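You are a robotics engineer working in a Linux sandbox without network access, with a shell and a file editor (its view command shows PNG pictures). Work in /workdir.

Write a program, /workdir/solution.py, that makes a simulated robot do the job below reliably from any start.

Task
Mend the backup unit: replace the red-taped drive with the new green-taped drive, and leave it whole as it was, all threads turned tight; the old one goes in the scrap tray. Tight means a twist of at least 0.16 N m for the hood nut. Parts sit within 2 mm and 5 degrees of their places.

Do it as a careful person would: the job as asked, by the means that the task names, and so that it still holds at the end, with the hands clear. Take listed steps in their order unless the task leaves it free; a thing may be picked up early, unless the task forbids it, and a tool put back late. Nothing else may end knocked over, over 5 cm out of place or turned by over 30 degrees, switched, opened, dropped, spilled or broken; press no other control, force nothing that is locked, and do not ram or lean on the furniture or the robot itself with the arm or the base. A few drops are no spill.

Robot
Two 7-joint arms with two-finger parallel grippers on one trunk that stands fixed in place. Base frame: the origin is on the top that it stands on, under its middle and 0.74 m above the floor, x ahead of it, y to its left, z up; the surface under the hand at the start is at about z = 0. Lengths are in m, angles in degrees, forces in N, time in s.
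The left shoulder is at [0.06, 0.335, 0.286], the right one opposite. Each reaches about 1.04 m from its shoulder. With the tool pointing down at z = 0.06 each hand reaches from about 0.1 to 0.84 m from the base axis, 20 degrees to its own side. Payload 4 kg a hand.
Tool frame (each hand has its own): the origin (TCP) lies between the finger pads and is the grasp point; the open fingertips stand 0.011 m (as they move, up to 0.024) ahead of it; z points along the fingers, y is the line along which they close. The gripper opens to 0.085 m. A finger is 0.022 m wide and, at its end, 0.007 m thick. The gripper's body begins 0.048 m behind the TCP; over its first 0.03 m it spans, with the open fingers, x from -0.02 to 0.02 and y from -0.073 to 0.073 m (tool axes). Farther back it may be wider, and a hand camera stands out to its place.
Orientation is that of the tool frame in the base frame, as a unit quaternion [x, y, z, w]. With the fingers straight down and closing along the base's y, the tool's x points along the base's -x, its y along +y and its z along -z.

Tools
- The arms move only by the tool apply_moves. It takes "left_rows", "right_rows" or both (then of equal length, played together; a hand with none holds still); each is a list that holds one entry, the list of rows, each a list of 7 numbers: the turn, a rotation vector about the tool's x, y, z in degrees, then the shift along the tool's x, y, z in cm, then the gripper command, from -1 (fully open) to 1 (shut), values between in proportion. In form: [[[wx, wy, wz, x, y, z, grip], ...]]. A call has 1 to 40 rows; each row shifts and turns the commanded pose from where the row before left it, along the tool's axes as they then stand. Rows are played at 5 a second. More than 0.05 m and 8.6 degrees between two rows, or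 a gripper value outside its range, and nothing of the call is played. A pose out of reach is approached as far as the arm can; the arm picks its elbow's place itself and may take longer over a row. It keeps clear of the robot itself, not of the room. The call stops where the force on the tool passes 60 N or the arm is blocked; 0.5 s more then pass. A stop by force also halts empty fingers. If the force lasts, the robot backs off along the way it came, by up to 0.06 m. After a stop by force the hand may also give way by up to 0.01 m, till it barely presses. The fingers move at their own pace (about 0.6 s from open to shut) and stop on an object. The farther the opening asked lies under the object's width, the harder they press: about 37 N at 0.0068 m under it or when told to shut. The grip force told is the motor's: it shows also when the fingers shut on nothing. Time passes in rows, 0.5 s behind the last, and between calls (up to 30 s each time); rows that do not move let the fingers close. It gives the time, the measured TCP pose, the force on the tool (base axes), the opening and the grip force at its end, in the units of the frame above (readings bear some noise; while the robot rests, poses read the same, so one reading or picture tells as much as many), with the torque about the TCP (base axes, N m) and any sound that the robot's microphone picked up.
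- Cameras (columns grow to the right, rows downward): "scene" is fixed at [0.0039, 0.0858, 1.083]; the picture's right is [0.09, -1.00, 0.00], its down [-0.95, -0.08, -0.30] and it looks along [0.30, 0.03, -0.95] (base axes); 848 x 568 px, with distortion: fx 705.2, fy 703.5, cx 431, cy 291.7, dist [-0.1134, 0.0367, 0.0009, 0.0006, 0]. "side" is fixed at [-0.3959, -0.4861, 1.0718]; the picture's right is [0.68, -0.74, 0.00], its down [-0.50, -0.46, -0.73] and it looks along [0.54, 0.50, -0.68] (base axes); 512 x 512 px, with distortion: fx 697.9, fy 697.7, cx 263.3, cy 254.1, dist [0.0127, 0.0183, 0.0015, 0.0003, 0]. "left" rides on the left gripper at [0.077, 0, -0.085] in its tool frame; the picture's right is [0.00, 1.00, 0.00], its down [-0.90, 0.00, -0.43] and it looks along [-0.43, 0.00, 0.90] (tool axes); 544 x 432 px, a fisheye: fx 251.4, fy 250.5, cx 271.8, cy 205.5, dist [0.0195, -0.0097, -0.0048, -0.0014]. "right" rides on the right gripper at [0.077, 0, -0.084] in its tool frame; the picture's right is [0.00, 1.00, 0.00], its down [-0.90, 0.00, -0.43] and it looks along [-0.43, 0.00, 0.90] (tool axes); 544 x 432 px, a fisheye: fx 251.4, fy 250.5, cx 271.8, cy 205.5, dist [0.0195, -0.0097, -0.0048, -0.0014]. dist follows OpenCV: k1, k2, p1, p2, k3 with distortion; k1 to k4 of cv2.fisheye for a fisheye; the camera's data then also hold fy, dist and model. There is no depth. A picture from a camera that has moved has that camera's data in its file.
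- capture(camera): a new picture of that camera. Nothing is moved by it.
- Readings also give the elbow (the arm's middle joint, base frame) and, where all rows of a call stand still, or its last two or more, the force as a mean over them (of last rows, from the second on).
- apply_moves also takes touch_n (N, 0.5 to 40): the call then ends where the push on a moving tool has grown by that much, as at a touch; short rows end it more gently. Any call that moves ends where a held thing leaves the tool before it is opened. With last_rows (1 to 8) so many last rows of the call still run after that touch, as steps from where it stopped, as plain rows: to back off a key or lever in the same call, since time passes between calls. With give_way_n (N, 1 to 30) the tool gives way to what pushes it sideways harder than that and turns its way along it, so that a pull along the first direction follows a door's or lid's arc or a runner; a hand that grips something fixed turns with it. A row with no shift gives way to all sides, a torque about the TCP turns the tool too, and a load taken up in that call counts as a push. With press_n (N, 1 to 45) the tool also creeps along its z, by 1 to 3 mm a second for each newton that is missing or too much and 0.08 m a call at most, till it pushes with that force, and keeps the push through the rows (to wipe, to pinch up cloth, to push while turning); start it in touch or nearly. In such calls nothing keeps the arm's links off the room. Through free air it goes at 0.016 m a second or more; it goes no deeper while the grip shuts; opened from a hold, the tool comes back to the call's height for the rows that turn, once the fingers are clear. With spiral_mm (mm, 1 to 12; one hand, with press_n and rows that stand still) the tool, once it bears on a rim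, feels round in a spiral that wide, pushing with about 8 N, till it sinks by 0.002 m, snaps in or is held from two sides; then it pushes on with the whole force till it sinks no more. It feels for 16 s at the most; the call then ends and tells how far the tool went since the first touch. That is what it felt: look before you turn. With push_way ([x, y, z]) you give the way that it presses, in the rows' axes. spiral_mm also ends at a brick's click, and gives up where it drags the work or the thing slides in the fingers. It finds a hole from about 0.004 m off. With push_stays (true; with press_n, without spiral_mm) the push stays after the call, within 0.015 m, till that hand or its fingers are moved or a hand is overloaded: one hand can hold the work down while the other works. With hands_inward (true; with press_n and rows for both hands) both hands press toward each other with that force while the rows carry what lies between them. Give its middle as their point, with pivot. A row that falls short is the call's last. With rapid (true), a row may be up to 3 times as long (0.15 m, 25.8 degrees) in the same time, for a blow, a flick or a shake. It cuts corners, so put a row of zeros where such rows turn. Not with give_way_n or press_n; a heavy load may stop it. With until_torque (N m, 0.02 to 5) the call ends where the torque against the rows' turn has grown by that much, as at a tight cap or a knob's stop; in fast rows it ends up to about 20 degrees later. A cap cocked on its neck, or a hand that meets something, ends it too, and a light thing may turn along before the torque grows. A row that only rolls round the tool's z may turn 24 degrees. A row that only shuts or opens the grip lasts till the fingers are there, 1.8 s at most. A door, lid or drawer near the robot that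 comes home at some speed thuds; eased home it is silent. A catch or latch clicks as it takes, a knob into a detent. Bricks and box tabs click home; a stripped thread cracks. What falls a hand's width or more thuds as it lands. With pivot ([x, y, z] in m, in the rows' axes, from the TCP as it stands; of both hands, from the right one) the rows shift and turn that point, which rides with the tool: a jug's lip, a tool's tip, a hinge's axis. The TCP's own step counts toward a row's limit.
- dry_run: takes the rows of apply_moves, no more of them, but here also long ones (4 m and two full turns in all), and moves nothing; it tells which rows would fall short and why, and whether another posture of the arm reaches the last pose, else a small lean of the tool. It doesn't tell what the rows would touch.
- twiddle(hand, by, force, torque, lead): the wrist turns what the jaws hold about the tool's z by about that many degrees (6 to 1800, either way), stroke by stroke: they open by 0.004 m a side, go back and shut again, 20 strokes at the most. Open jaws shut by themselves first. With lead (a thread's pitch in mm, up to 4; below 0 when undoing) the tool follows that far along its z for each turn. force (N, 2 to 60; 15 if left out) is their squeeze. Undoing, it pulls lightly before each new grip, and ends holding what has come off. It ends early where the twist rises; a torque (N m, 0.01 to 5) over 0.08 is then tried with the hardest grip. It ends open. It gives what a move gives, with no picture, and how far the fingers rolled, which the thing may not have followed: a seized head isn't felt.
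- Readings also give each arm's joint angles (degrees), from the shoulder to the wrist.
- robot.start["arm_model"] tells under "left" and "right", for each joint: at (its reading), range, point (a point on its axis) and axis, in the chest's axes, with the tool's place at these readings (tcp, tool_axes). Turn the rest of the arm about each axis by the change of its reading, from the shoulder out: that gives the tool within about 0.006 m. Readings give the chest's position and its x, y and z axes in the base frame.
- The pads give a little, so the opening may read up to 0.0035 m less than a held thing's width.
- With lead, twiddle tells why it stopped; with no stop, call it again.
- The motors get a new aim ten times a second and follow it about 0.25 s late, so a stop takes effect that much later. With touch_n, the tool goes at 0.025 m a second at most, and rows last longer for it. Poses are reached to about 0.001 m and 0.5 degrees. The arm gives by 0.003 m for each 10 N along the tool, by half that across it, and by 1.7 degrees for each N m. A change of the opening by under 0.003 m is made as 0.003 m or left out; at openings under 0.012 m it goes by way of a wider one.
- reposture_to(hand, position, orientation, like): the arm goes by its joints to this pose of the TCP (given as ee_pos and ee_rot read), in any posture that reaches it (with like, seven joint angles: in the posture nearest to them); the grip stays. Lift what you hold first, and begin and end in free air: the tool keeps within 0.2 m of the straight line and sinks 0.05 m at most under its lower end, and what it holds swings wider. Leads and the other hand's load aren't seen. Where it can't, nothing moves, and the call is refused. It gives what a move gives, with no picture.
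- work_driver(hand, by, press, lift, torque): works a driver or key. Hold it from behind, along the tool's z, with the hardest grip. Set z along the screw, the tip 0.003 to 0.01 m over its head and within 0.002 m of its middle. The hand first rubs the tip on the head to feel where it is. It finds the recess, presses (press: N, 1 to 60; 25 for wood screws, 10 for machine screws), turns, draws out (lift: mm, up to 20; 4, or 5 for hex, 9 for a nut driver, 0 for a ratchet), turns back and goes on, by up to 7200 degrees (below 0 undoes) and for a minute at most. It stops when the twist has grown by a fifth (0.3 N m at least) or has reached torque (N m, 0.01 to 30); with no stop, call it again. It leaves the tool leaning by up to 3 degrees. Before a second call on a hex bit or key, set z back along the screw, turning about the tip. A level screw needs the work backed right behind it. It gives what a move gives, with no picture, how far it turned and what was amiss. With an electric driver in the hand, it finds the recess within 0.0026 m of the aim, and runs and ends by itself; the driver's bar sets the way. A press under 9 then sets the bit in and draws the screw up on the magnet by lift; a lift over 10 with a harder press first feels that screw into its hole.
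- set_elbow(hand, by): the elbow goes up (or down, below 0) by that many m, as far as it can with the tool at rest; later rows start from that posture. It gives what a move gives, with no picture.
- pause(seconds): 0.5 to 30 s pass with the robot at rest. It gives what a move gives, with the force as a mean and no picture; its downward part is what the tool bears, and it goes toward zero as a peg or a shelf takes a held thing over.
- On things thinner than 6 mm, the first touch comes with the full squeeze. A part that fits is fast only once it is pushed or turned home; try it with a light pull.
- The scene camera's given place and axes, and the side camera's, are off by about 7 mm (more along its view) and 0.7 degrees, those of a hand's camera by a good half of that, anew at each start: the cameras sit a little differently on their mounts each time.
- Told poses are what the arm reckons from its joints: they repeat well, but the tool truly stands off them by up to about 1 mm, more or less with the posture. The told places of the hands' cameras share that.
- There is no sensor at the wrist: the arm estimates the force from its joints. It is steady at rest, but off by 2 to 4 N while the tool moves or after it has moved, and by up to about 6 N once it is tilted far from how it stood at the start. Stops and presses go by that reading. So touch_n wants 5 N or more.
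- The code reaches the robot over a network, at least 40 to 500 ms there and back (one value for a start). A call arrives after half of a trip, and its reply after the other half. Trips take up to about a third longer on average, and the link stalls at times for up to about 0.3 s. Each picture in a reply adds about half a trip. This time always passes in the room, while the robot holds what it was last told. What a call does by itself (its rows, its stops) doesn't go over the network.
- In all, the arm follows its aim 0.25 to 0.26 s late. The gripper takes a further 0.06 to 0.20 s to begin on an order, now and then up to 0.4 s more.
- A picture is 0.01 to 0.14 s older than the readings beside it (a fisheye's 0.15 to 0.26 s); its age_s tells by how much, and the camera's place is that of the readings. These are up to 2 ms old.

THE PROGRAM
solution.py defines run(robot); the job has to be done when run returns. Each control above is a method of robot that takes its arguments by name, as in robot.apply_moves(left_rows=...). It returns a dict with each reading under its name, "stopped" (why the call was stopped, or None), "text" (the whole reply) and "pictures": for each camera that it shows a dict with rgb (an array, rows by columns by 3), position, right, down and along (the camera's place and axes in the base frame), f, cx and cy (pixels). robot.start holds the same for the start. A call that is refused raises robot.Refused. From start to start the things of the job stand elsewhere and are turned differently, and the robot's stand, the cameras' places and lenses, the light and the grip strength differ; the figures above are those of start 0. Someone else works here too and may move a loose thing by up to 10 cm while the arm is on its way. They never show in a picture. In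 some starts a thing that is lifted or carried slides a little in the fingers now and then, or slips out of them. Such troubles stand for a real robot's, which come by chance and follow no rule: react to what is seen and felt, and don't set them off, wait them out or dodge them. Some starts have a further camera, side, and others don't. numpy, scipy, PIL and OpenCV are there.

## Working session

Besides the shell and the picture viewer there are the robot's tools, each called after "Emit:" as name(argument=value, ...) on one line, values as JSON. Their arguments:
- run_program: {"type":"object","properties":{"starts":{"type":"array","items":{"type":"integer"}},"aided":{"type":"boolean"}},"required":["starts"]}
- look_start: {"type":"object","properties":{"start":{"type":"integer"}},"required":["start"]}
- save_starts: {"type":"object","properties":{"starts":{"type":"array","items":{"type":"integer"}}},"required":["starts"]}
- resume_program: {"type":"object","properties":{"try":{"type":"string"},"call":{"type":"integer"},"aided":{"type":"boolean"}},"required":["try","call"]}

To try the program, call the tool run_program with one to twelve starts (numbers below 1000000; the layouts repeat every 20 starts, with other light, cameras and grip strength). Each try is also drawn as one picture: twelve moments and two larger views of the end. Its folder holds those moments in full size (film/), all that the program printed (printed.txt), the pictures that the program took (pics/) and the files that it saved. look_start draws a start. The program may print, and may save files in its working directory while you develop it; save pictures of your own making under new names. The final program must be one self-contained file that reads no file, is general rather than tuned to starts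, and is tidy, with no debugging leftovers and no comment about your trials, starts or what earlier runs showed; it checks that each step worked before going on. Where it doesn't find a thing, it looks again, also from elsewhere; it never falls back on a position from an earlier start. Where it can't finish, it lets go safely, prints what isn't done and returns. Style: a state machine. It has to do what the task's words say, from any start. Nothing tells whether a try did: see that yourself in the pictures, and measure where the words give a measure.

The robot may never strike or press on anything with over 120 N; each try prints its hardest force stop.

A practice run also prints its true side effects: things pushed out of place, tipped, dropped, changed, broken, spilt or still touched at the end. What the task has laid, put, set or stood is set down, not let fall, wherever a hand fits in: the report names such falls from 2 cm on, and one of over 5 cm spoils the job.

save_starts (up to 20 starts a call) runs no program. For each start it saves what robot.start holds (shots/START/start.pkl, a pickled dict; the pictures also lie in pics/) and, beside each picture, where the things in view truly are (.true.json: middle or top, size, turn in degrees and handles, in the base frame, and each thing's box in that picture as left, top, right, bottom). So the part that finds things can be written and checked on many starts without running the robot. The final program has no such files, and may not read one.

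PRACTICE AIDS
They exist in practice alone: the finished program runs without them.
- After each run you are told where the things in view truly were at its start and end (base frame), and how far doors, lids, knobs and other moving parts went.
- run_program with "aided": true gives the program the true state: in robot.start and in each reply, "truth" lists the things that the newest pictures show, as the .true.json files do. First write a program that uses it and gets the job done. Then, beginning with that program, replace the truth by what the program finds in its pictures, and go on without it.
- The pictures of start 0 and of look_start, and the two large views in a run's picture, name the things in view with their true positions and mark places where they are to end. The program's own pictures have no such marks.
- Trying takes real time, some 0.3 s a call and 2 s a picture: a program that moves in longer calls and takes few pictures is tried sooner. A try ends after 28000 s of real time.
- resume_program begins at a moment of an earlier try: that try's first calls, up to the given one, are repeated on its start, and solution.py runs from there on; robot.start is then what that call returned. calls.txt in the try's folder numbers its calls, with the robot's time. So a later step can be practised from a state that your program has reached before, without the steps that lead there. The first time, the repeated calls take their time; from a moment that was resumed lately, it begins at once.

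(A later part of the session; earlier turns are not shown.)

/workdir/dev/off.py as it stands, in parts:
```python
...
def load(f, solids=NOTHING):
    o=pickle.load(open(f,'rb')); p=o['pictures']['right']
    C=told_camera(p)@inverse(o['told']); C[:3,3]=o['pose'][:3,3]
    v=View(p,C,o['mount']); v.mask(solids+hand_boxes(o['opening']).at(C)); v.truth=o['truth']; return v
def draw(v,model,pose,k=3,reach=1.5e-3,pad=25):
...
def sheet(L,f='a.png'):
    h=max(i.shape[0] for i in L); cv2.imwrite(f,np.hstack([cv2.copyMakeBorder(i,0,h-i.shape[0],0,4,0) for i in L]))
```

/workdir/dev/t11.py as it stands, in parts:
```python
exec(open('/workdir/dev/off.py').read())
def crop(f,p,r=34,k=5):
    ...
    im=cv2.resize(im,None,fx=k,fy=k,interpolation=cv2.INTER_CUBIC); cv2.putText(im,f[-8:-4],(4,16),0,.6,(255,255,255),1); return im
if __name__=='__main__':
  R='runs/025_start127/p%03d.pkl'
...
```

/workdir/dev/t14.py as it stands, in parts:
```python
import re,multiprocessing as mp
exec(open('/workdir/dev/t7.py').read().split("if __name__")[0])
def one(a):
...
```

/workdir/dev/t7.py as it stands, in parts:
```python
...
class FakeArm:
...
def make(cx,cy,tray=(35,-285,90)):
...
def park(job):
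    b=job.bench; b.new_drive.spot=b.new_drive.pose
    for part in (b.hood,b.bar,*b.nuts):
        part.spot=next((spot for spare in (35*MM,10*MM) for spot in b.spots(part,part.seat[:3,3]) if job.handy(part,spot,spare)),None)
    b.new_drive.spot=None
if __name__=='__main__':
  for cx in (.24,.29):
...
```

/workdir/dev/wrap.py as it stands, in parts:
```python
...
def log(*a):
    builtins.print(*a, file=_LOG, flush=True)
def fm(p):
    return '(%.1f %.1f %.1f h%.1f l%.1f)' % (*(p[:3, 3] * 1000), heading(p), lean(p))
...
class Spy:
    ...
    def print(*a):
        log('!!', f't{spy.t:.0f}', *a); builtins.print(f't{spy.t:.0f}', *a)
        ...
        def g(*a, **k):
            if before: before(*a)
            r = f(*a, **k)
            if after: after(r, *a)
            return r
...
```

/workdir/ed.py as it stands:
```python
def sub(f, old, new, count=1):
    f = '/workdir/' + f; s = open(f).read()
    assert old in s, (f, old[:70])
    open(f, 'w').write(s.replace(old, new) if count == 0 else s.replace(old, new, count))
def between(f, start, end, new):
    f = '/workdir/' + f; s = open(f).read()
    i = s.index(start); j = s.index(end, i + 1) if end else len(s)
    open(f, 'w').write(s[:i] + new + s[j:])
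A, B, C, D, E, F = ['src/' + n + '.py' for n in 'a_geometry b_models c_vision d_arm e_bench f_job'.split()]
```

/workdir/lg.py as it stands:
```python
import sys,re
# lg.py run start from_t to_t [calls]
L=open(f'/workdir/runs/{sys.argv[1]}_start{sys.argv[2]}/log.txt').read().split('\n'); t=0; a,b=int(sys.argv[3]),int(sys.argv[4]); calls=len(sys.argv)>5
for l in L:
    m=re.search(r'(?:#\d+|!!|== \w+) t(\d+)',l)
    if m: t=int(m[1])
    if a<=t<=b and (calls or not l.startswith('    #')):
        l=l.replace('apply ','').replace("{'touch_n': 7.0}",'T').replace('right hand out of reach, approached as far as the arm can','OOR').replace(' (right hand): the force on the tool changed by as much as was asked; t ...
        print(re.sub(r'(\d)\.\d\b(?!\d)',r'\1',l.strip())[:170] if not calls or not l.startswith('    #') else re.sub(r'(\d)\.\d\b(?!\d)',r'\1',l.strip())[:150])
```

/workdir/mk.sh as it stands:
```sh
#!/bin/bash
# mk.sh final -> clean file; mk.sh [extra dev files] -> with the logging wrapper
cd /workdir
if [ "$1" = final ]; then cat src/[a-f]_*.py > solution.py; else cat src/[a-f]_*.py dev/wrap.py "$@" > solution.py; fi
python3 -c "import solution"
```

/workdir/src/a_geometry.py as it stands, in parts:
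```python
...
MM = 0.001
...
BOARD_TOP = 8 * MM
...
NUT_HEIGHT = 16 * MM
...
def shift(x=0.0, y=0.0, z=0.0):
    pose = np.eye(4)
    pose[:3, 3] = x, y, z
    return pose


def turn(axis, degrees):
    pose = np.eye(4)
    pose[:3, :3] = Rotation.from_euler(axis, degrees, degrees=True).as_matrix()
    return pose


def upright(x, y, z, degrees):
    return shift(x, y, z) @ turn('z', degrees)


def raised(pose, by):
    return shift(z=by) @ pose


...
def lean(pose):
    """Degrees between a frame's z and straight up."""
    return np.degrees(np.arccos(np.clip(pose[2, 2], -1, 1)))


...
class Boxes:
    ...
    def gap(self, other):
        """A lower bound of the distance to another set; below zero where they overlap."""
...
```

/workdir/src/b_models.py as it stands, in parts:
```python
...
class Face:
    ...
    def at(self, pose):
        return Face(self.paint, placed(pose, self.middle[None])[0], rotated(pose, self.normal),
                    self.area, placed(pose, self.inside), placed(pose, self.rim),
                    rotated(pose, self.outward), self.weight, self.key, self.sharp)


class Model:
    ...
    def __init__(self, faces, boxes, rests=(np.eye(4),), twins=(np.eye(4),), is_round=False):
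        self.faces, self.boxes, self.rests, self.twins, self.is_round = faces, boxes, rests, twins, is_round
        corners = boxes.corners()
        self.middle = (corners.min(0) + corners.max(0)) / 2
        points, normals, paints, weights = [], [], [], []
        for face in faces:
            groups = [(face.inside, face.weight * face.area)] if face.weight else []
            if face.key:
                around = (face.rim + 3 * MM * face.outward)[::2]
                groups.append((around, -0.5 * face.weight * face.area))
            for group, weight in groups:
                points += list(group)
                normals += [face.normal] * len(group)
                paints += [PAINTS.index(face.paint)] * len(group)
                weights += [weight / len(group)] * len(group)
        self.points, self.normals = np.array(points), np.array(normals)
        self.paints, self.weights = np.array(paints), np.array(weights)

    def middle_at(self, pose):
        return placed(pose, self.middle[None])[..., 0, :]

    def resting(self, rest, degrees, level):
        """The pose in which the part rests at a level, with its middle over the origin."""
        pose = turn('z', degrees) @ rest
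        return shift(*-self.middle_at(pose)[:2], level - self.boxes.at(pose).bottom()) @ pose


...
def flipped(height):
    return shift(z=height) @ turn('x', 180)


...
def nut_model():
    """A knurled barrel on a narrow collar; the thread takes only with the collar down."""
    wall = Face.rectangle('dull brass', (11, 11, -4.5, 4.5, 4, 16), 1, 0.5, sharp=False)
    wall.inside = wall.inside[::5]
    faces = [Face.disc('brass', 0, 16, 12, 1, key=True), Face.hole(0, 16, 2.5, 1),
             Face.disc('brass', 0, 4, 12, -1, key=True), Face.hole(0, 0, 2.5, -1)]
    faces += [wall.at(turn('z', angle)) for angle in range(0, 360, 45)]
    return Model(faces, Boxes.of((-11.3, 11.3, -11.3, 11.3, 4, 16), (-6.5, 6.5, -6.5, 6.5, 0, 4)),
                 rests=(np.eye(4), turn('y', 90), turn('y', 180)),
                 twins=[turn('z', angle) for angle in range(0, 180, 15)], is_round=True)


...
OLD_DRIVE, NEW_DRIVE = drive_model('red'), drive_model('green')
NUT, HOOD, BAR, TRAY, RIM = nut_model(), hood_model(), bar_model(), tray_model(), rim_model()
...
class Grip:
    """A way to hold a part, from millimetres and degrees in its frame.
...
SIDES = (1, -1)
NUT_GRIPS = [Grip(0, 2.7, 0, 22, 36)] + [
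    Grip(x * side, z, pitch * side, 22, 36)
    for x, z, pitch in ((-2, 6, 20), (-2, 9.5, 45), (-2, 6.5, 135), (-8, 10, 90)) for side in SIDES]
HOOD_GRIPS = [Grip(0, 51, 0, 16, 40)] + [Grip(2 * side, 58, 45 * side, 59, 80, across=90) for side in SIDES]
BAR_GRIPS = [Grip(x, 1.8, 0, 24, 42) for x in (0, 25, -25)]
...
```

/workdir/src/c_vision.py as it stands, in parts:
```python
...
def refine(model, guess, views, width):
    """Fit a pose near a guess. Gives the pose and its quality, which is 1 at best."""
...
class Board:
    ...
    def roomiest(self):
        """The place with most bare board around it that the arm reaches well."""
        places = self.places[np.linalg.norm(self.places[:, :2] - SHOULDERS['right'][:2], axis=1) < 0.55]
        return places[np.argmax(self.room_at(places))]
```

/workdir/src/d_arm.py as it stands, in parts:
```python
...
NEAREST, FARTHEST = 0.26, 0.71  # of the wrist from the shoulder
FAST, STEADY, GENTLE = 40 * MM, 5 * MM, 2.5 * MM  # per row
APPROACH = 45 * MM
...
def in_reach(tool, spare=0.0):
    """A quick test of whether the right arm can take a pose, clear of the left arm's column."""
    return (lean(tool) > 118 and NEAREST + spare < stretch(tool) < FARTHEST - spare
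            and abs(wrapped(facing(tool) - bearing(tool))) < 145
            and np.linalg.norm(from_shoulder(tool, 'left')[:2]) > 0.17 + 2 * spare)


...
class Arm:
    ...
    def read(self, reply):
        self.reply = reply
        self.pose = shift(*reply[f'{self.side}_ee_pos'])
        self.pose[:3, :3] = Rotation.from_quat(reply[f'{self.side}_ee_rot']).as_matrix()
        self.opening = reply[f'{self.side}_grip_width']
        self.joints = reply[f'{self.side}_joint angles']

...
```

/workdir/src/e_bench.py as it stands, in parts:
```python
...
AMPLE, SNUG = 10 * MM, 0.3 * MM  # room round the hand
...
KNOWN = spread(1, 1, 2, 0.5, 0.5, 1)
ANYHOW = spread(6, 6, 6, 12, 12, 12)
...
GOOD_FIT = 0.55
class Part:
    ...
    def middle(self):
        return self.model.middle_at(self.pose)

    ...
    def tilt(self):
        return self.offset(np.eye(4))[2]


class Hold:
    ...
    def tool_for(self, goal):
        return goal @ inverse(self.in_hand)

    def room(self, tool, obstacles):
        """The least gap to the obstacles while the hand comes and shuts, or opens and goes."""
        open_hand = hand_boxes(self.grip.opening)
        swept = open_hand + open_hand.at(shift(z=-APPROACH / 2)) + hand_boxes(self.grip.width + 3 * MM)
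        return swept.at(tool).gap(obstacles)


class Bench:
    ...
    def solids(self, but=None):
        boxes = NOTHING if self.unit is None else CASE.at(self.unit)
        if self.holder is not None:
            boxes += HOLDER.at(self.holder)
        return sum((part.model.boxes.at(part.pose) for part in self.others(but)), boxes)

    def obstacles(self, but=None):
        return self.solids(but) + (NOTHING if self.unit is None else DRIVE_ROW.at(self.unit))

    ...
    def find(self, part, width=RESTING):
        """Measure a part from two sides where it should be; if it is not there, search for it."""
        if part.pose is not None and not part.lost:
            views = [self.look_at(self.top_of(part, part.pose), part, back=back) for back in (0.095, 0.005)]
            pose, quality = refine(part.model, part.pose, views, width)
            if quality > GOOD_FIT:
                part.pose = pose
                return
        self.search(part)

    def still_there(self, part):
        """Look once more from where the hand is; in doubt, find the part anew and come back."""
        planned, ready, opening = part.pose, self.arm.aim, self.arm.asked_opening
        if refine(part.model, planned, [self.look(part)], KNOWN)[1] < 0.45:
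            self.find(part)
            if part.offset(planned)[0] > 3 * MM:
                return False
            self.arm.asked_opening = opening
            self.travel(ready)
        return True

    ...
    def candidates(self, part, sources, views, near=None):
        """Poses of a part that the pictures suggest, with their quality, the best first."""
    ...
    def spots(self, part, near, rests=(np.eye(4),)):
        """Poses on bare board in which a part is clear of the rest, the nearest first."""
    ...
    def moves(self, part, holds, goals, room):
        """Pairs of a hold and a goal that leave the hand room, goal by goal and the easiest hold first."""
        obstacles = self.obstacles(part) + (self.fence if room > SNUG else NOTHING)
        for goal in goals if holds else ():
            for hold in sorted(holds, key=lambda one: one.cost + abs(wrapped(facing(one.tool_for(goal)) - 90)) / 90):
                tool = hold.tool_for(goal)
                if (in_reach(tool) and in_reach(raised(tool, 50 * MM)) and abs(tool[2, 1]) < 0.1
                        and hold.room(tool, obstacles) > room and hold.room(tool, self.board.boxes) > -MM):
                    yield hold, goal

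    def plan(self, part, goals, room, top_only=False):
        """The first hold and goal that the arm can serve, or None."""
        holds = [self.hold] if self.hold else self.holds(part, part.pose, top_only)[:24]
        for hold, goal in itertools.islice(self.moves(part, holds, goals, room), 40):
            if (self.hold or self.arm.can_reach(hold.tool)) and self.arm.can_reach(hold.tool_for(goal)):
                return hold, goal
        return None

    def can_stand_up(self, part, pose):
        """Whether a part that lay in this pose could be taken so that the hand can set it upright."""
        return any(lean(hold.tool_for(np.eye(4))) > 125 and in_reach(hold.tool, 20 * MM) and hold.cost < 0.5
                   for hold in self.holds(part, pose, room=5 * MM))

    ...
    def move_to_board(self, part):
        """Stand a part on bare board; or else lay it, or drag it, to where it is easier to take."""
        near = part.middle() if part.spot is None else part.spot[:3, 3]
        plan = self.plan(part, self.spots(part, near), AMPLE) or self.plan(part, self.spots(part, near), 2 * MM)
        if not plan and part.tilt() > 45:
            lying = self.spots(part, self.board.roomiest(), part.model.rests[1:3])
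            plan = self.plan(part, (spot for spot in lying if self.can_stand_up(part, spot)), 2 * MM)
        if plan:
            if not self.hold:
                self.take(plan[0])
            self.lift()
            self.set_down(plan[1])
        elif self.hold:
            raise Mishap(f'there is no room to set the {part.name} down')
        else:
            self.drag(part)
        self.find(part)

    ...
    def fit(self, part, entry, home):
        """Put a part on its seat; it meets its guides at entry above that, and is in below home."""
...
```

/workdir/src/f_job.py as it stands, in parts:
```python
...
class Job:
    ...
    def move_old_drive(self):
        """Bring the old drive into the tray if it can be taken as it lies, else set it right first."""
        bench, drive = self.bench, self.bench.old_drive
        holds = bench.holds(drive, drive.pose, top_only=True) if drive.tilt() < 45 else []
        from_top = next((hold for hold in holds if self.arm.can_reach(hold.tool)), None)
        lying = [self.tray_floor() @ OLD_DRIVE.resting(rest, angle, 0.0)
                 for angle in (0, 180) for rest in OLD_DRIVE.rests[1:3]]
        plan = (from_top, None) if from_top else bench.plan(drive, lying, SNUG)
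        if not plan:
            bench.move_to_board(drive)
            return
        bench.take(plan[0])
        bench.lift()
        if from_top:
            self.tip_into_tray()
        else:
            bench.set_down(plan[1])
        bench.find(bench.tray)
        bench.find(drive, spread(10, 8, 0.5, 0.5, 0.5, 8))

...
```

```bash
cd /workdir && cat > e3.py <<'EOF'
from ed import *
sub(E,"""            pose, quality = refine(part.model, part.pose, views, width)
            if quality > GOOD_FIT:
                part.pose = pose
                return
""","""            ways_up = (np.eye(4), flipped(NUT_HEIGHT)) if part.model.is_round else (np.eye(4),)
            pose, quality = max((refine(part.model, part.pose @ way, views, width) for way in ways_up),
                                key=lambda fit: fit[1])
            if quality > GOOD_FIT:
                part.pose = pose
                return
""")
sub(E,"""        self.find(part)
        for _ in range(3):
            plan = self.plan(part, goals, SNUG, top_only)""","""        self.find(part)
        for _ in range(4):
            plan = self.plan(part, goals, SNUG, top_only)""")
EOF
python3 e3.py && cat > dev/t15.py <<'EOF'
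exec(open('/workdir/dev/t7.py').read().split("if __name__")[0])
FakeArm.can_reach=lambda s,t: True
rng=np.random.default_rng(1)
def describe(b,part):
    near=part.middle()
    t=time.time()
    plan=b.plan(part,b.spots(part,near),AMPLE) or b.plan(part,b.spots(part,near),2*MM); tier='stand'
    if not plan and part.tilt()>45:
        lying=b.spots(part,b.board.roomiest(),part.model.rests[1:3]); tier='lay'
        plan=b.plan(part,(s for s in lying if b.can_stand_up(part,s)),2*MM)
    if not plan: return 'drag %.0fs'%(time.time()-t),None
    return '%s g%d %.0fs'%(tier,part.grips.index(plan[0].grip),time.time()-t),plan[1]
for cx,cy in ((.24,.1),(.29,0)):
  job=make(cx,cy); park(job); b=job.bench; nut=b.nuts[1]; b.nuts[0].pose=b.nuts[0].spot; b.nuts[0].spot=None
  starts=[nut.seat@flipped(NUT_HEIGHT), nut.spot@flipped(NUT_HEIGHT)]
  for k in range(8):
    while True:
      P=shift(cx+rng.uniform(-.07,.17),cy+rng.uniform(-.15,.25),0)@NUT.resting(NUT.rests[1+k%2],rng.uniform(0,360),BOARD_TOP)
      if NUT.boxes.at(P).gap(b.obstacles(nut))>0: break
    starts.append(P)
  for P in starts:
    nut.pose=P; out=[]
    for i in range(4):
      d,goal=describe(b,nut); out.append(d)
      if goal is None: break
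      nut.pose=goal
      if nut.tilt()<5: break
    print(np.round((NUT.middle_at(P)-[cx,cy,0])*1000),int(lean(P)),out,flush=True)
EOF
timeout 550 python3 dev/t15.py
```

```text
[  0.  66. 141.] 180 ['lay g6 29s', 'stand g4 0s']
[116. 132.  16.] 180 ['drag 107s']
[ 53. 230.  19.] 89 ['lay g8 2s', 'stand g4 0s']
[158. -25.  16.] 180 ['lay g6 32s', 'stand g4 0s']
[129.  14.  19.] 89 ['lay g8 2s', 'stand g4 0s']
[-63. 151.  16.] 180 ['lay g6 29s', 'stand g4 0s']
[  9. 165.  19.] 89 ['lay g8 2s', 'stand g4 0s']
[161. 140.  16.] 179 ['drag 108s']
[  54. -104.   19.] 89 ['drag 0s']
[116.  95.  16.] 180 ['lay g6 31s', 'stand g4 0s']
[  0.  66. 141.] 180 ['lay g6 126s', 'stand g4 0s']
```

```bash
cd /workdir && cat > e4.py <<'EOF'
from ed import *
sub(B,"twins=[turn('z', angle) for angle in range(0, 180, 15)]","twins=[turn('z', angle) for angle in range(0, 360, 15)]")
between(B,"NUT_GRIPS = [","HOOD_GRIPS","""NUT_GRIPS = [Grip(x, z, pitch, 22, 36)
             for x, z, pitch in ((0, 2.7, 0), (2, 6, -20), (2, 9.5, -45), (2, 6.5, -135), (8, 10, -90))]
""")
sub(B,"""        corners = boxes.corners()
        self.middle = (corners""","""        self.sides = [rest for rest in rests[1:3] if lean(rest) < 135]
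        corners = boxes.corners()
        self.middle = (corners""")
sub(E,'''    def room(self, tool, obstacles):
''','''    def suits(self, goal):
        """Whether the hand would point down enough, with its fingers side by side, at this goal."""
        tool = self.tool_for(goal)
        return lean(tool) > STEEP and abs(tool[2, 1]) < 0.1

    def room(self, tool, obstacles):
''')
sub(D,"lean(tool) > 118","lean(tool) > STEEP")
sub(D,"FAST, STEADY, GENTLE","STEEP = 118  # degrees from straight up\nFAST, STEADY, GENTLE")
sub(E,"""                if (in_reach(tool) and in_reach(raised(tool, 50 * MM)) and abs(tool[2, 1]) < 0.1
""","""                if (hold.suits(goal) and in_reach(tool) and in_reach(raised(tool, 50 * MM))
""")
between(E,"    def plan(self","        for hold, goal in itertools.islice",'''    def plan(self, part, goals, room, stances=(np.eye(4),), top_only=False):
        """The first hold and goal that the arm can serve, or None. The goals have one of the stances."""
        holds = [self.hold] if self.hold else self.holds(part, part.pose, top_only)
        holds = [hold for hold in holds if any(hold.suits(stance) for stance in stances)][:24]
''')
sub(E,"plan = self.plan(part, goals, SNUG, top_only)","plan = self.plan(part, goals, SNUG, top_only=top_only)")
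sub(E,"""            lying = self.spots(part, self.board.roomiest(), part.model.rests[1:3])
            plan = self.plan(part, (spot for spot in lying if self.can_stand_up(part, spot)), 2 * MM)
""","""            sides = part.model.sides
            lying = itertools.islice(self.spots(part, self.board.roomiest(), sides), 600)
            plan = self.plan(part, (spot for spot in lying if self.can_stand_up(part, spot)), 2 * MM, sides)
""")
sub(F,"for rest in OLD_DRIVE.rests[1:3]]","for rest in OLD_DRIVE.sides]")
sub(F,"bench.plan(drive, lying, SNUG)","bench.plan(drive, lying, SNUG, OLD_DRIVE.sides)")
EOF
python3 e4.py && sed -i 's/part.model.rests\[1:3\])/part.model.sides)/; s/lying=b.spots(part,b.board.roomiest(),part.model.sides)/lying=itertools.islice(b.spots(part,b.board.roomiest(),part.model.sides),600)/; s/if b.can_stand_up(part,s)),2\*MM)/if b.can_stand_up(part,s)),2*MM,part.model.sides)/' dev/t15.py && timeout 550 python3 dev/t15.py
```

```text
[  0.  66. 141.] 180 ['drag 13s']
[116. 132.  16.] 180 ['drag 14s']
[ 53. 230.  19.] 89 ['lay g4 1s', 'stand g2 0s']
[158. -25.  16.] 180 ['drag 15s']
[129.  14.  19.] 89 ['lay g4 1s', 'stand g2 0s']
[-63. 151.  16.] 180 ['drag 14s']
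[  9. 165.  19.] 89 ['lay g4 1s', 'stand g2 0s']
[161. 140.  16.] 179 ['drag 14s']
[  54. -104.   19.] 89 ['drag 0s']
[116.  95.  16.] 180 ['drag 14s']
[  0.  66. 141.] 180 ['drag 12s']
[-52. 132.  16.] 180 ['drag 12s']
[-55. 107.  19.] 89 ['drag 0s']
[ 72. -46.  16.] 180 ['drag 12s']
[-34. 178.  19.] 89 ['lay g4 1s', 'stand g2 0s']
[119. -73.  16.] 180 ['drag 12s']
[ -24. -117.   19.] 89 ['drag 0s']
[137. 201.  16.] 179 ['drag 11s']
[103. 184.  19.] 89 ['lay g4 1s', 'stand g2 0s']
[-18. 106.  16.] 180 ['drag 11s']
```

```bash
cd /workdir && cat > dev/t16.py <<'EOF'
exec(open('/workdir/dev/t15.py').read().split("for cx,cy in")[0])
job=make(.24,.1); park(job); b=job.bench; nut=b.nuts[1]
nut.pose=nut.spot@flipped(NUT_HEIGHT)
H=b.holds(nut,nut.pose); print(len(H),[(NUT_GRIPS.index(h.grip),h.suits(NUT.sides[0])) for h in H][:10])
print([(i,int(lean(NUT.sides[0]@g.tool)),int(lean(nut.pose@g.tool))) for i,g in enumerate(NUT_GRIPS)])
for i,s in enumerate(itertools.islice(b.spots(nut,b.board.roomiest(),NUT.sides),0,600,40)):
    h=H[0]; t=h.tool_for(s); print(fm(s),b.can_stand_up(nut,s),in_reach(t),round(h.room(t,b.obstacles(nut)),4),round(h.room(t,b.board.boxes),4))
EOF
python3 dev/t16.py
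```

```text
8 [(3, np.True_), (3, np.True_), (3, np.True_), (3, np.True_), (3, np.True_), (3, np.True_), (3, np.True_), (3, np.True_)]
[(0, 90, 0), (1, 110, 20), (2, 135, 45), (3, 135, 135), (4, 180, 89)]
(348.0 -16.0 19.3 h-0.0 l90.0) False True -0.0416 0.0017
(364.0 -88.0 19.3 h90.0 l90.0) False True -0.0078 0.0017
(412.0 -64.0 19.3 h180.0 l90.0) False True 0.0604 0.0017
(396.0 -80.0 19.3 h-0.0 l90.0) False True -0.035 0.0017
(404.0 -128.0 19.3 h90.0 l90.0) True True 0.0109 0.0017
(372.0 -112.0 19.3 h180.0 l90.0) False True 0.0204 0.0017
(196.0 -32.0 19.3 h90.0 l90.0) False False -0.0055 0.0017
(348.0 200.0 19.3 h90.0 l90.0) False True -0.011 0.0017
(348.0 208.0 19.3 h90.0 l90.0) False True -0.011 0.0017
(356.0 216.0 19.3 h90.0 l90.0) False True -0.003 0.0017
(380.0 -120.0 19.3 h-90.0 l90.0) False True -0.003 0.0017
(356.0 208.0 19.3 h180.0 l90.0) False False 0.0469 0.0017
(172.0 -24.0 19.3 h-0.0 l90.0) False True 0.0115 0.0017
(204.0 -72.0 19.3 h180.0 l90.0) False True -0.0436 0.0017
(244.0 208.0 19.3 h90.0 l90.0) False False -0.0706 0.0017
```

```bash
cd /workdir && cat > e5.py <<'EOF'
from ed import *
sub(E,"lying = itertools.islice(self.spots(part, self.board.roomiest(), sides), 600)","lying = self.spots(part, self.board.roomiest(), sides)")
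EOF
python3 e5.py && sed -i 's/part.model.sides),600)/part.model.sides),None)/' dev/t15.py && timeout 550 python3 dev/t15.py
```

```text
[  0.  66. 141.] 180 ['lay g3 13s', 'stand g2 0s']
[116. 132.  16.] 180 ['lay g3 13s', 'stand g2 0s']
[ 53. 230.  19.] 89 ['lay g4 1s', 'stand g2 0s']
[158. -25.  16.] 180 ['lay g3 14s', 'stand g2 0s']
[129.  14.  19.] 89 ['lay g4 1s', 'stand g2 0s']
[-63. 151.  16.] 180 ['lay g3 13s', 'stand g2 0s']
[  9. 165.  19.] 89 ['lay g4 1s', 'stand g2 0s']
[161. 140.  16.] 179 ['lay g3 13s', 'stand g2 0s']
[  54. -104.   19.] 89 ['drag 0s']
[116.  95.  16.] 180 ['lay g3 14s', 'stand g2 0s']
[  0.  66. 141.] 180 ['lay g3 58s', 'stand g2 0s']
[-52. 132.  16.] 180 ['lay g3 55s', 'stand g2 0s']
[-55. 107.  19.] 89 ['drag 0s']
[ 72. -46.  16.] 180 ['lay g3 61s', 'stand g2 0s']
[-34. 178.  19.] 89 ['lay g4 1s', 'stand g2 0s']
[119. -73.  16.] 180 ['lay g3 61s', 'stand g2 0s']
[ -24. -117.   19.] 89 ['drag 0s']
[137. 201.  16.] 179 ['lay g3 58s', 'stand g2 0s']
[103. 184.  19.] 89 ['lay g4 1s', 'stand g2 0s']
[-18. 106.  16.] 180 ['lay g3 57s', 'stand g2 0s']
```

```bash
cd /workdir && sed -i 's/^CHANCE = .*/CHANCE = dict(SCRAP_OLD_DRIVE=0.4, FIT_NEW_DRIVE=0.4, REMOVE_RIGHT_NUT=0.7, REMOVE_LEFT_NUT=0.7, FIT_LEFT_NUT=0.7, FIT_RIGHT_NUT=0.7, REMOVE_HOOD=0.25, FIT_HOOD=0.25, REMOVE_BAR=0.3, FIT_BAR=0.3)/' dev/drops.py && ./mk.sh dev/drops.py && cp -r src src_026
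```

```text
(no output)
```

Emit:
run_program(starts=[130,131], aided=true)

```text
start 130: the program ran to its end; ended at 1097 s after 333 calls; force stops 0; side effects: none; picture: runs/026_start130/film.png
truly, at the start (base frame, m): black hood middle [0.29, 0.1, 0.123], turned -90.0 degrees; green-taped drive middle [0.325, -0.05, 0.058], turned -90.0 degrees; hood nut middle [0.29, 0.166, 0.141], turned -90.0 degrees; hood nut middle [0.29, 0.034, 0.141], turned -90.0 degrees; scrap top [0.325, -0.185, 0.012], turned -90.0 degrees; drive leaflet middle [0.623, 0.215, 0.133], turned -86.0 degrees; scrap tray middle [0.325, -0.185, 0.026], turned -90.0 degrees; backup unit case middle [0.29, 0.1, 0.077], turned -90.0 degrees; rumpled work t-shirt middle [0.592, -0.107, 0.044], its own corners (two of the hem, then the upper outer ends) [[0.498, -0.115, 0.003], [0.602, -0.089, 0.002], [0.511, -0.236, 0.012], [0.523, -0.048, 0.001]], the middle of its top edge [0.702, -0.139, 0.005], 12% lying open; teal work board middle [0.345, 0.1, 0.019], turned -90.0 degrees
truly, at the end (base frame, m): clamp bar middle [0.302, 0.28, 0.013], turned -90.0 degrees; black hood middle [0.405, 0.101, 0.045], turned -90.0 degrees; blue-taped drive middle [0.29, 0.145, 0.07], turned -90.0 degrees; blue-taped drive middle [0.29, 0.115, 0.07], turned -90.0 degrees; blue-taped drive middle [0.29, 0.055, 0.07], turned -90.0 degrees; green-taped drive middle [0.367, 0.113, 0.067], turned 0.0 degrees; hood nut middle [0.357, 0.232, 0.016], turned -94.0 degrees; hood nut middle [0.446, -0.016, 0.016], turned -96.0 degrees; red-taped drive middle [0.324, -0.195, 0.017], turned 72.0 degrees; scrap top [0.325, -0.185, 0.012], turned -90.0 degrees; backup unit case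 middle [0.29, 0.1, 0.077], turned -90.0 degrees; teal work board middle [0.345, 0.1, 0.019], turned -90.0 degrees; drive leaflet middle [0.623, 0.215, 0.133], turned -86.0 degrees; scrap tray middle [0.325, -0.185, 0.026], turned -90.0 degrees; rumpled work t-shirt middle [0.592, -0.107, 0.044], its own corners (two of the hem, then the upper outer ends) [[0.498, -0.115, 0.003], [0.602, -0.089, 0.002], [0.511, -0.236, 0.012], [0.523, -0.048, 0.001]], the middle of its top edge [0.702, -0.139, 0.005], 12% lying open
t642 remove hood: DROPPED
t793 fit new drive: DROPPED
t995 fit new drive: there is no way to move the green-taped drive
t1055 fit new drive: there is no way to move the green-taped drive
t1066 fit new drive: there is no way to move the green-taped drive
t1073 fit new drive: there is no way to move the green-taped drive
t1080 fit new drive: there is no way to move the green-taped drive
t1087 fit new drive: there is no way to move the green-taped drive
t1094 fit new drive: there is no way to move the green-taped drive
t1096 Not done: fit new drive, fit bar, fit hood, fit left nut, fit right nut, check result

start 131: the program ran to its end; ended at 775 s after 199 calls; force stops 0; side effects: none; picture: runs/026_start131/film.png
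truly, at the start (base frame, m): black hood middle [0.29, 0.1, 0.123], turned -90.0 degrees; green-taped drive middle [0.325, -0.05, 0.058], turned -90.0 degrees; hood nut middle [0.29, 0.166, 0.141], turned -90.0 degrees; hood nut middle [0.29, 0.034, 0.141], turned -90.0 degrees; scrap top [0.325, -0.185, 0.012], turned -90.0 degrees; backup unit case middle [0.29, 0.1, 0.077], turned -90.0 degrees; scrap tray middle [0.325, -0.185, 0.026], turned -90.0 degrees; teal work board middle [0.345, 0.1, 0.019], turned -90.0 degrees; rumpled work t-shirt middle [0.592, -0.107, 0.044], its own corners (two of the hem, then the upper outer ends) [[0.498, -0.115, 0.003], [0.602, -0.089, 0.002], [0.511, -0.236, 0.012], [0.523, -0.048, 0.001]], the middle of its top edge [0.702, -0.139, 0.005], 12% lying open; drive leaflet middle [0.605, 0.337, 0.133], turned -88.0 degrees
truly, at the end (base frame, m): clamp bar middle [0.2, 0.274, 0.012], turned 131.0 degrees; black hood middle [0.414, 0.097, 0.045], turned -90.0 degrees; blue-taped drive middle [0.29, 0.145, 0.07], turned -90.0 degrees; blue-taped drive middle [0.29, 0.115, 0.07], turned -90.0 degrees; blue-taped drive middle [0.29, 0.055, 0.07], turned -90.0 degrees; green-taped drive middle [0.325, -0.05, 0.058], turned -90.0 degrees; hood nut middle [0.316, 0.204, 0.016], turned 9.0 degrees; hood nut middle [0.446, -0.015, 0.016], turned -91.0 degrees; red-taped drive middle [0.29, 0.085, 0.07], turned -90.0 degrees; scrap top [0.325, -0.185, 0.012], turned -90.0 degrees; backup unit case middle [0.29, 0.1, 0.077], turned -90.0 degrees; teal work board middle [0.345, 0.1, 0.019], turned -90.0 degrees; drive leaflet middle [0.605, 0.337, 0.133], turned -88.0 degrees
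t609 remove left nut: DROPPED
t703 remove bar: DROPPED
t726 remove bar: there is no way to move the retaining bar
t734 remove bar: there is no way to move the retaining bar
t742 remove bar: there is no way to move the retaining bar
t749 remove bar: there is no way to move the retaining bar
t756 remove bar: there is no way to move the retaining bar
t764 remove bar: there is no way to move the retaining bar
t772 remove bar: there is no way to move the retaining bar
t775 Not done: remove bar, scrap old drive, fit new drive, fit bar, fit hood, fit left nut, fit right nut, check result
```

```bash
cd /workdir && python3 lg.py 026 130 770 1070 | cut -c1-170; echo; python3 lg.py 026 131 590 736 | cut -c1-170; ls runs/026_start130/film | tail -4
```

```text
find p65 red q=0.84 (323 -144 16 h82 l89) err=(-0 0 0) true yaw 72 tilt 90
== FIT_NEW_DRIVE t771 #213
find p67 green q=0.82 (324 -49 7 h90 l0) err=(-0 -0 -0) true yaw -90 tilt 0
take green 0 (324 -50 94 h90 l179)
there p68 green q=0.92 True (324 -49 7 h90 l0) err=(-0 -0 -0) true yaw -90 tilt 0
gauge p69 q=0.76 in hand (1 -0 -87 h-0 l0) (324 -48 7 h90 l0) err=(0 0 -0) true yaw -90 tilt 0
DROP green (289 84 257 h90 l179)
!! t793 fit new drive: DROPPED
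== RECOVER t793 #230
SEARCH p69 green q=0.76
cands p70 [((365 60 59 h20 l90), 0.61), ((365 60 59 h60 l90), 0.59), ((365 123 80 h-122 l104), 0.49)]
cands p72 [((370 61 63 h-177 l89), 0.31), ((349 61 43 h6 l90), 0), ((337 85 7 h-0 l0), 0.26)]
cands p74 [((343 121 43 h1 l89), 0.32), ((366 122 89 h-1 l89), 0.29), ((367 122 89 h-1 l89), 0.29)]
cands p76 [((376 65 100 h7 l100), 0.34), ((397 78 89 h81 l90), 0.27), ((366 59 59 h-132 l90), 0.24)]
cands p77 [((364 61 66 h-178 l88), 0), ((365 61 59 h-162 l90), 0.49), ((365 61 59 h-162 l90), 0.49)]
cands p78 [((364 61 64 h-177 l88), 0.58), ((380 61 89 h175 l90), 0.48), ((364 61 59 h-160 l90), 0.45)]
cands p79 [((369 61 64 h-174 l87), 0.66), ((364 61 65 h-177 l88), 0), ((363 61 59 h-102 l90), 0.54)]
cands p80 [((365 61 65 h178 l90), 0.54), ((363 60 59 h-138 l90), 0.45), ((361 61 59 h74 l90), 0.43)]
cands p81 [((366 61 65 h-178 l89), 0.75), ((375 64 59 h165 l90), 0.42), ((371 61 67 h-166 l80), 0.38)]
cands p82 [((243 68 55 h-1 l90), 0.77), ((242 69 51 h-4 l85), 0), ((231 70 55 h-12 l90), 0)]
cands p84 [((244 68 54 h0 l89), 0.61), ((243 67 55 h0 l90), 0.51), ((243 68 55 h0 l90), 0.51)]
searched p84 green (244 68 54 h0 l89) err=(-122 5 -11) true yaw 0 tilt 90
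== FIT_NEW_DRIVE t913 #261
SEARCH p86 green q=0.00
cands p87 [((368 60 75 h105 l108), 0.65), ((368 59 59 h95 l90), 0.62), ((364 62 80 h175 l92), 0.57)]
cands p89 [((356 61 43 h13 l90), 0.36), ((356 61 43 h12 l90), 0.32), ((356 61 42 h12 l87), 0.29)]
cands p91 [((367 61 65 h-176 l88), 0), ((364 61 89 h1 l89), 0.32), ((366 59 61 h177 l89), 0.31)]
cands p92 [((366 62 64 h-170 l85), 0), ((368 61 71 h176 l92), 0.53), ((368 61 59 h-166 l90), 0.48)]
cands p93 [((398 57 43 h176 l90), 0.53), ((370 61 66 h-171 l86), 0.49), ((367 60 59 h-174 l90), 0.49)]
cands p95 [((373 60 59 h-165 l90), 0.27), ((394 118 8 h-0 l0), 0.23), ((350 63 43 h-12 l90), 0.23)]
cands p97 [((345 61 43 h1 l90), 0.55), ((344 121 43 h2 l90), 0), ((371 61 59 h-99 l90), 0.31)]
searched p97 green (345 61 43 h1 l90) err=(-22 -2 -24) true yaw 0 tilt 90
find p97 green q=0.16 (345 61 43 h1 l90) err=(-22 -2 -24) true yaw 0 tilt 90
DRAG green
!! t995 fit new drive: there is no way to move the green
== RECOVER t995 #287
== FIT_NEW_DRIVE t1000 #288
SEARCH p99 green q=0.00
cands p100 [((361 61 64 h-175 l87), 0.61), ((360 60 59 h149 l90), 0.61), ((360 60 59 h79 l90), 0.55)]
cands p102 [((368 60 61 h-174 l86), 0.42), ((355 60 43 h10 l90), 0.32), ((349 61 43 h11 l90), 0.28)]
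cands p103 [((362 61 66 h178 l89), 0.54), ((360 60 59 h-156 l90), 0.42), ((360 61 59 h-160 l90), 0.41)]
cands p104 [((362 61 67 h-179 l88), 0.59), ((382 60 43 h77 l90), 0.52), ((361 60 59 h-128 l90), 0.46)]
cands p106 [((386 62 45 h79 l89), 0.61), ((342 61 43 h1 l89), 0.36), ((369 122 61 h-85 l96), 0.36)]
searched p106 green (386 62 45 h79 l89) err=(-30 -41 -21) true yaw 0 tilt 90
find p106 green q=0.12 (386 62 45 h79 l89) err=(-30 -41 -21) true yaw 0 tilt 90
DRAG green
!! t1055 fit new drive: there is no way to move the green
== RECOVER t1055 #306
== FIT_NEW_DRIVE t1061 #307
find p108 green q=0.74 (387 61 45 h75 l89) err=(-27 -39 -21) true yaw 0 tilt 90
DRAG green
!! t1066 fit new drive: there is no way to move the green
== RECOVER t1066 #311
== FIT_NEW_DRIVE t1068 #312

gauge p30 q=0.88 in hand (-0 -0 -26 h-0 l0) (290 165 143 h-100 l0) err=(0 -0 0) true yaw 79 tilt 0
DROP left hood nut (327 202 193 h167 l179)
!! t609 remove left nut: DROPPED
== RECOVER t609 #102
SEARCH p30 left hood nut q=0.88
cands p31 [((315 204 8 h0 l0), 1), ((315 204 8 h-90 l0), 1), ((315 204 8 h0 l0), 1)]
cands p33 [((316 203 23 h29 l180), 1), ((316 203 23 h30 l180), 1), ((316 203 7 h135 l0), 0.95)]
searched p33 left hood nut (316 203 23 h29 l180) err=(0 -0 -0) true yaw 9 tilt 180
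== REMOVE_LEFT_NUT t631 #109
find p35 left hood nut q=0.96 (316 203 23 h29 l180) err=(0 -0 -0) true yaw 9 tilt 180
== REMOVE_HOOD t641 #113
find p37 hood q=0.79 (290 99 85 h90 l0) err=(0 -0 -0) true yaw -90 tilt 0
take hood 0 (290 99 160 h90 l179)
there p38 hood q=0.84 True (290 99 85 h90 l0) err=(0 -0 -0) true yaw -90 tilt 0
gauge p39 q=0.69 in hand (0 -0 -74 h0 l0) (290 100 85 h90 l0) err=(0 0 -0) true yaw -90 tilt 0
gauge p40 q=0.71 in hand (-0 -0 -74 h-0 l0) (414 96 37 h90 l0) err=(0 -0 -0) true yaw -90 tilt 0
find p42 hood q=0.86 (414 97 7 h90 l0) err=(0 0 -0) true yaw -90 tilt 0
== REMOVE_BAR t678 #139
find p44 retaining bar q=1.00 (290 99 120 h90 l0) err=(0 -0 -0) true yaw -90 tilt 0
take retaining bar 0 (290 99 145 h90 l179)
there p45 retaining bar q=0.98 True (290 99 120 h90 l0) err=(0 -0 -0) true yaw -90 tilt 0
gauge p46 q=0.91 in hand (0 -0 -24 h-0 l0) (290 100 120 h90 l0) err=(0 0 0) true yaw -90 tilt 1
DROP retaining bar (297 220 189 h29 l179)
!! t703 remove bar: DROPPED
== RECOVER t703 #156
SEARCH p46 retaining bar q=0.91
cands p47 [((198 273 0 h130 l0), 0.87), ((198 273 0 h130 l0), 0.87), ((198 273 0 h-49 l0), 0.86)]
cands p49 [((198 273 0 h129 l0), 0.85), ((198 273 0 h129 l0), 0.85), ((198 273 0 h-50 l0), 0.85)]
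searched p49 retaining bar (198 273 0 h129 l0) err=(-1 -0 -6) true yaw 131 tilt 173
== REMOVE_BAR t720 #163
find p51 retaining bar q=0.72 (199 273 0 h130 l0) err=(-0 -0 -6) true yaw 131 tilt 173
DRAG retaining bar
!! t726 remove bar: there is no way to move the retaining bar
== RECOVER t726 #167
== REMOVE_BAR t728 #168
find p53 retaining bar q=0.72 (199 273 1 h130 l0) err=(-0 -0 -6) true yaw 131 tilt 173
DRAG retaining bar
!! t734 remove bar: there is no way to move the retaining bar
== RECOVER t734 #172
== REMOVE_BAR t736 #173
08_656s.png
09_771s.png
10_957s.png
11_1097s.png
```

```bash
cd /workdir && cat > dev/t17.py <<'EOF'
exec(open('/workdir/dev/off.py').read())
def im(r,n): 
    i=pickle.load(open('runs/%s/p%03d.pkl'%(r,n),'rb'))['pictures']['right']['rgb'][:,:,::-1].copy(); cv2.putText(i,'%s p%d'%(r[-3:],n),(4,18),0,.6,(255,255,255),2); return i
if __name__=='__main__':
    L=[im(a.split(':')[0].replace('_','_start'),int(a.split(':')[1])) for a in sys.argv[1:]]
    while len(L)%2: L.append(L[0]*0)
    cv2.imwrite('a.png',np.vstack([np.hstack(L[i:i+2]) for i in range(0,len(L),2)]))
EOF
python3 dev/t17.py 026_130:70 026_130:72 026_131:47 026_131:49
```

```text
(no output)
```

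View /workdir/a.png

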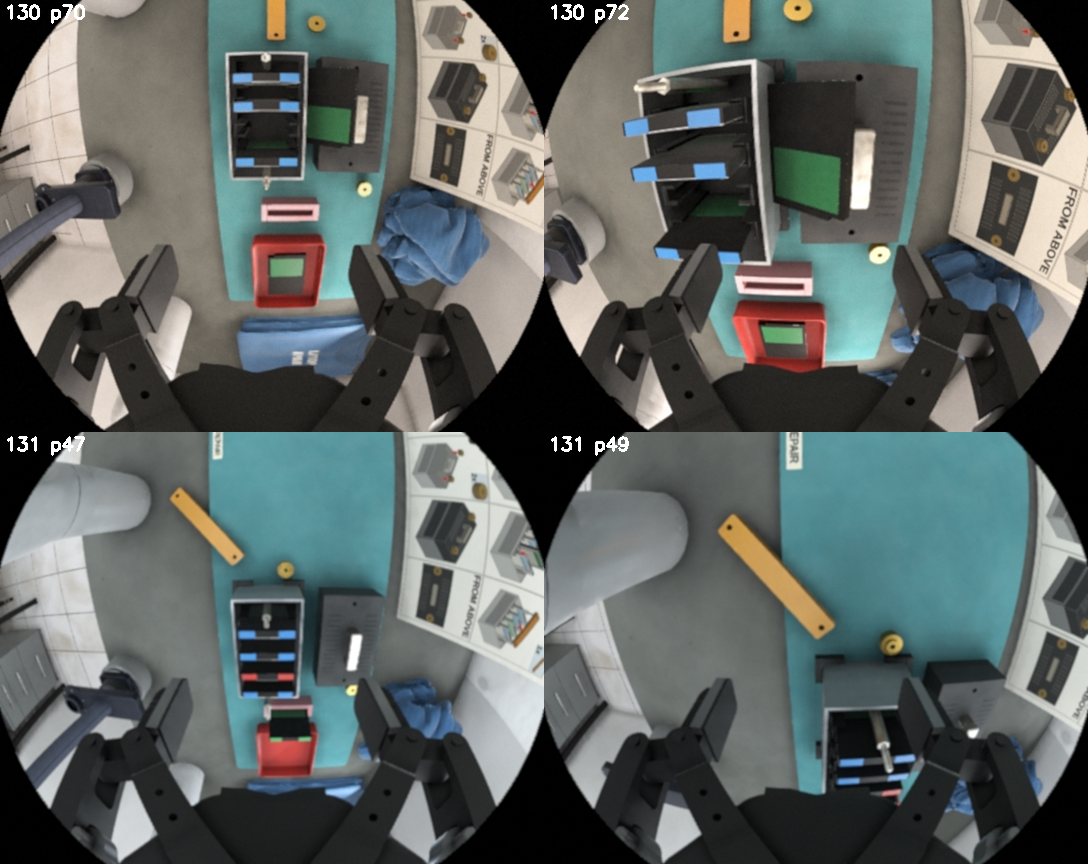

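```bash
cd /workdir && cat > dev/t18.py <<'EOF'
exec(open('/workdir/dev/t7.py').read().split("if __name__")[0])
import re
print([l for l in open('runs/026_start130/log.txt') if 'hood' in l and ('find' in l or 'searched' in l)][-1])
job=make(.29,.1); b=job.bench; d=b.new_drive
b.hood.pose=upright(.405,.101,.008,90); b.bar.pose=upright(.302,.28,.008,90); b.nuts[0].pose=upright(.446,-.016,.008,0); b.nuts[1].pose=upright(.357,.232,.008,0); d.lost=True
b.old_drive.pose=upright(.324,-.195,0,72)@OLD_DRIVE.resting(turn('y',90),0,.012)
R='runs/026_start130/p%03d.pkl'
def sh(p,q): return (np.round(NEW_DRIVE.middle_at(p)*1000).astype(int).tolist(),np.round(p[2,:3],2).tolist(),round(float(q),2))
if __name__=='__main__':
  for ns in ([70],[71,72],[81]):
    V=[load(R%n,b.solids(d)) for n in ns]; t0=time.time()
    F=b.candidates(d,V,V,near=None if len(ns)==1 else P); print(ns,[sh(*f) for f in F[:4]],time.time()-t0); P=F[0][0] if len(ns)==1 else P
  V=[load(R%n,b.solids(d)) for n in (70,71,72)]
  L=[]
  for roll in (-40,-25,0,25):
    G=shift(.367,.113,.067)@turn('y',roll)@turn('z',90)@turn('y',90)@turn('z',180)@shift(z=-.05)
    p,q=refine(NEW_DRIVE,G,V,ANYHOW); print(roll,sh(p,q), [round(float(refine(NEW_DRIVE,p,[v],KNOWN)[1]),2) for v in V]); L.append((q,p))
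  p=max(L,key=lambda a:a[0])[1]; sheet([draw(v,NEW_DRIVE,p,k=3 if i else 4) for i,v in enumerate(V)])
EOF
python3 dev/t18.py
```

```text
  find p43 hood q=0.75 (404.6 100.9 7.5 h-89.6 l0.2) err=(-0.3 -0.2 -0.5) true yaw -90.0 tilt 0

[70] [([367, 111, 60], [1.0, -0.0, -0.0], 0.62), ([368, 111, 60], [1.0, -0.0, -0.0], 0.62), ([369, 112, 72], [0.97, 0.24, 0.04], 0.54), ([366, 72, 60], [1.0, -0.0, -0.0], 0.46)] 2.644860029220581
[71, 72] [([344, 111, 43], [0.0, -1.0, 0.0], 0.3), ([369, 111, 66], [0.89, 0.45, 0.06], 0.29), ([338, 85, 58], [-0.0, -0.0, 1.0], 0.26), ([344, 110, 43], [0.0, -1.0, 0.0], 0.26)] 3.508678913116455
[81] [([363, 98, 97], [0.52, 0.06, 0.85], 0.68), ([360, 87, 104], [0.27, 0.12, 0.95], 0.47), ([342, 82, 130], [0.57, -0.01, 0.82], 0.43), ([378, 121, 60], [-1.0, -0.0, 0.0], 0.41)] 2.480788230895996
-40 ([367, 111, 66], [0.81, 0.58, 0.03], 0.72) [0.72, 0.73, 0.7]
-25 ([367, 111, 67], [0.82, 0.58, 0.04], 0.72) [0.72, 0.73, 0.7]
0 ([368, 111, 65], [0.88, 0.47, 0.02], 0.43) [0.69, 0.44, 0.39]
25 ([367, 111, 65], [0.89, 0.46, 0.01], 0.43) [0.65, 0.43, 0.39]
```

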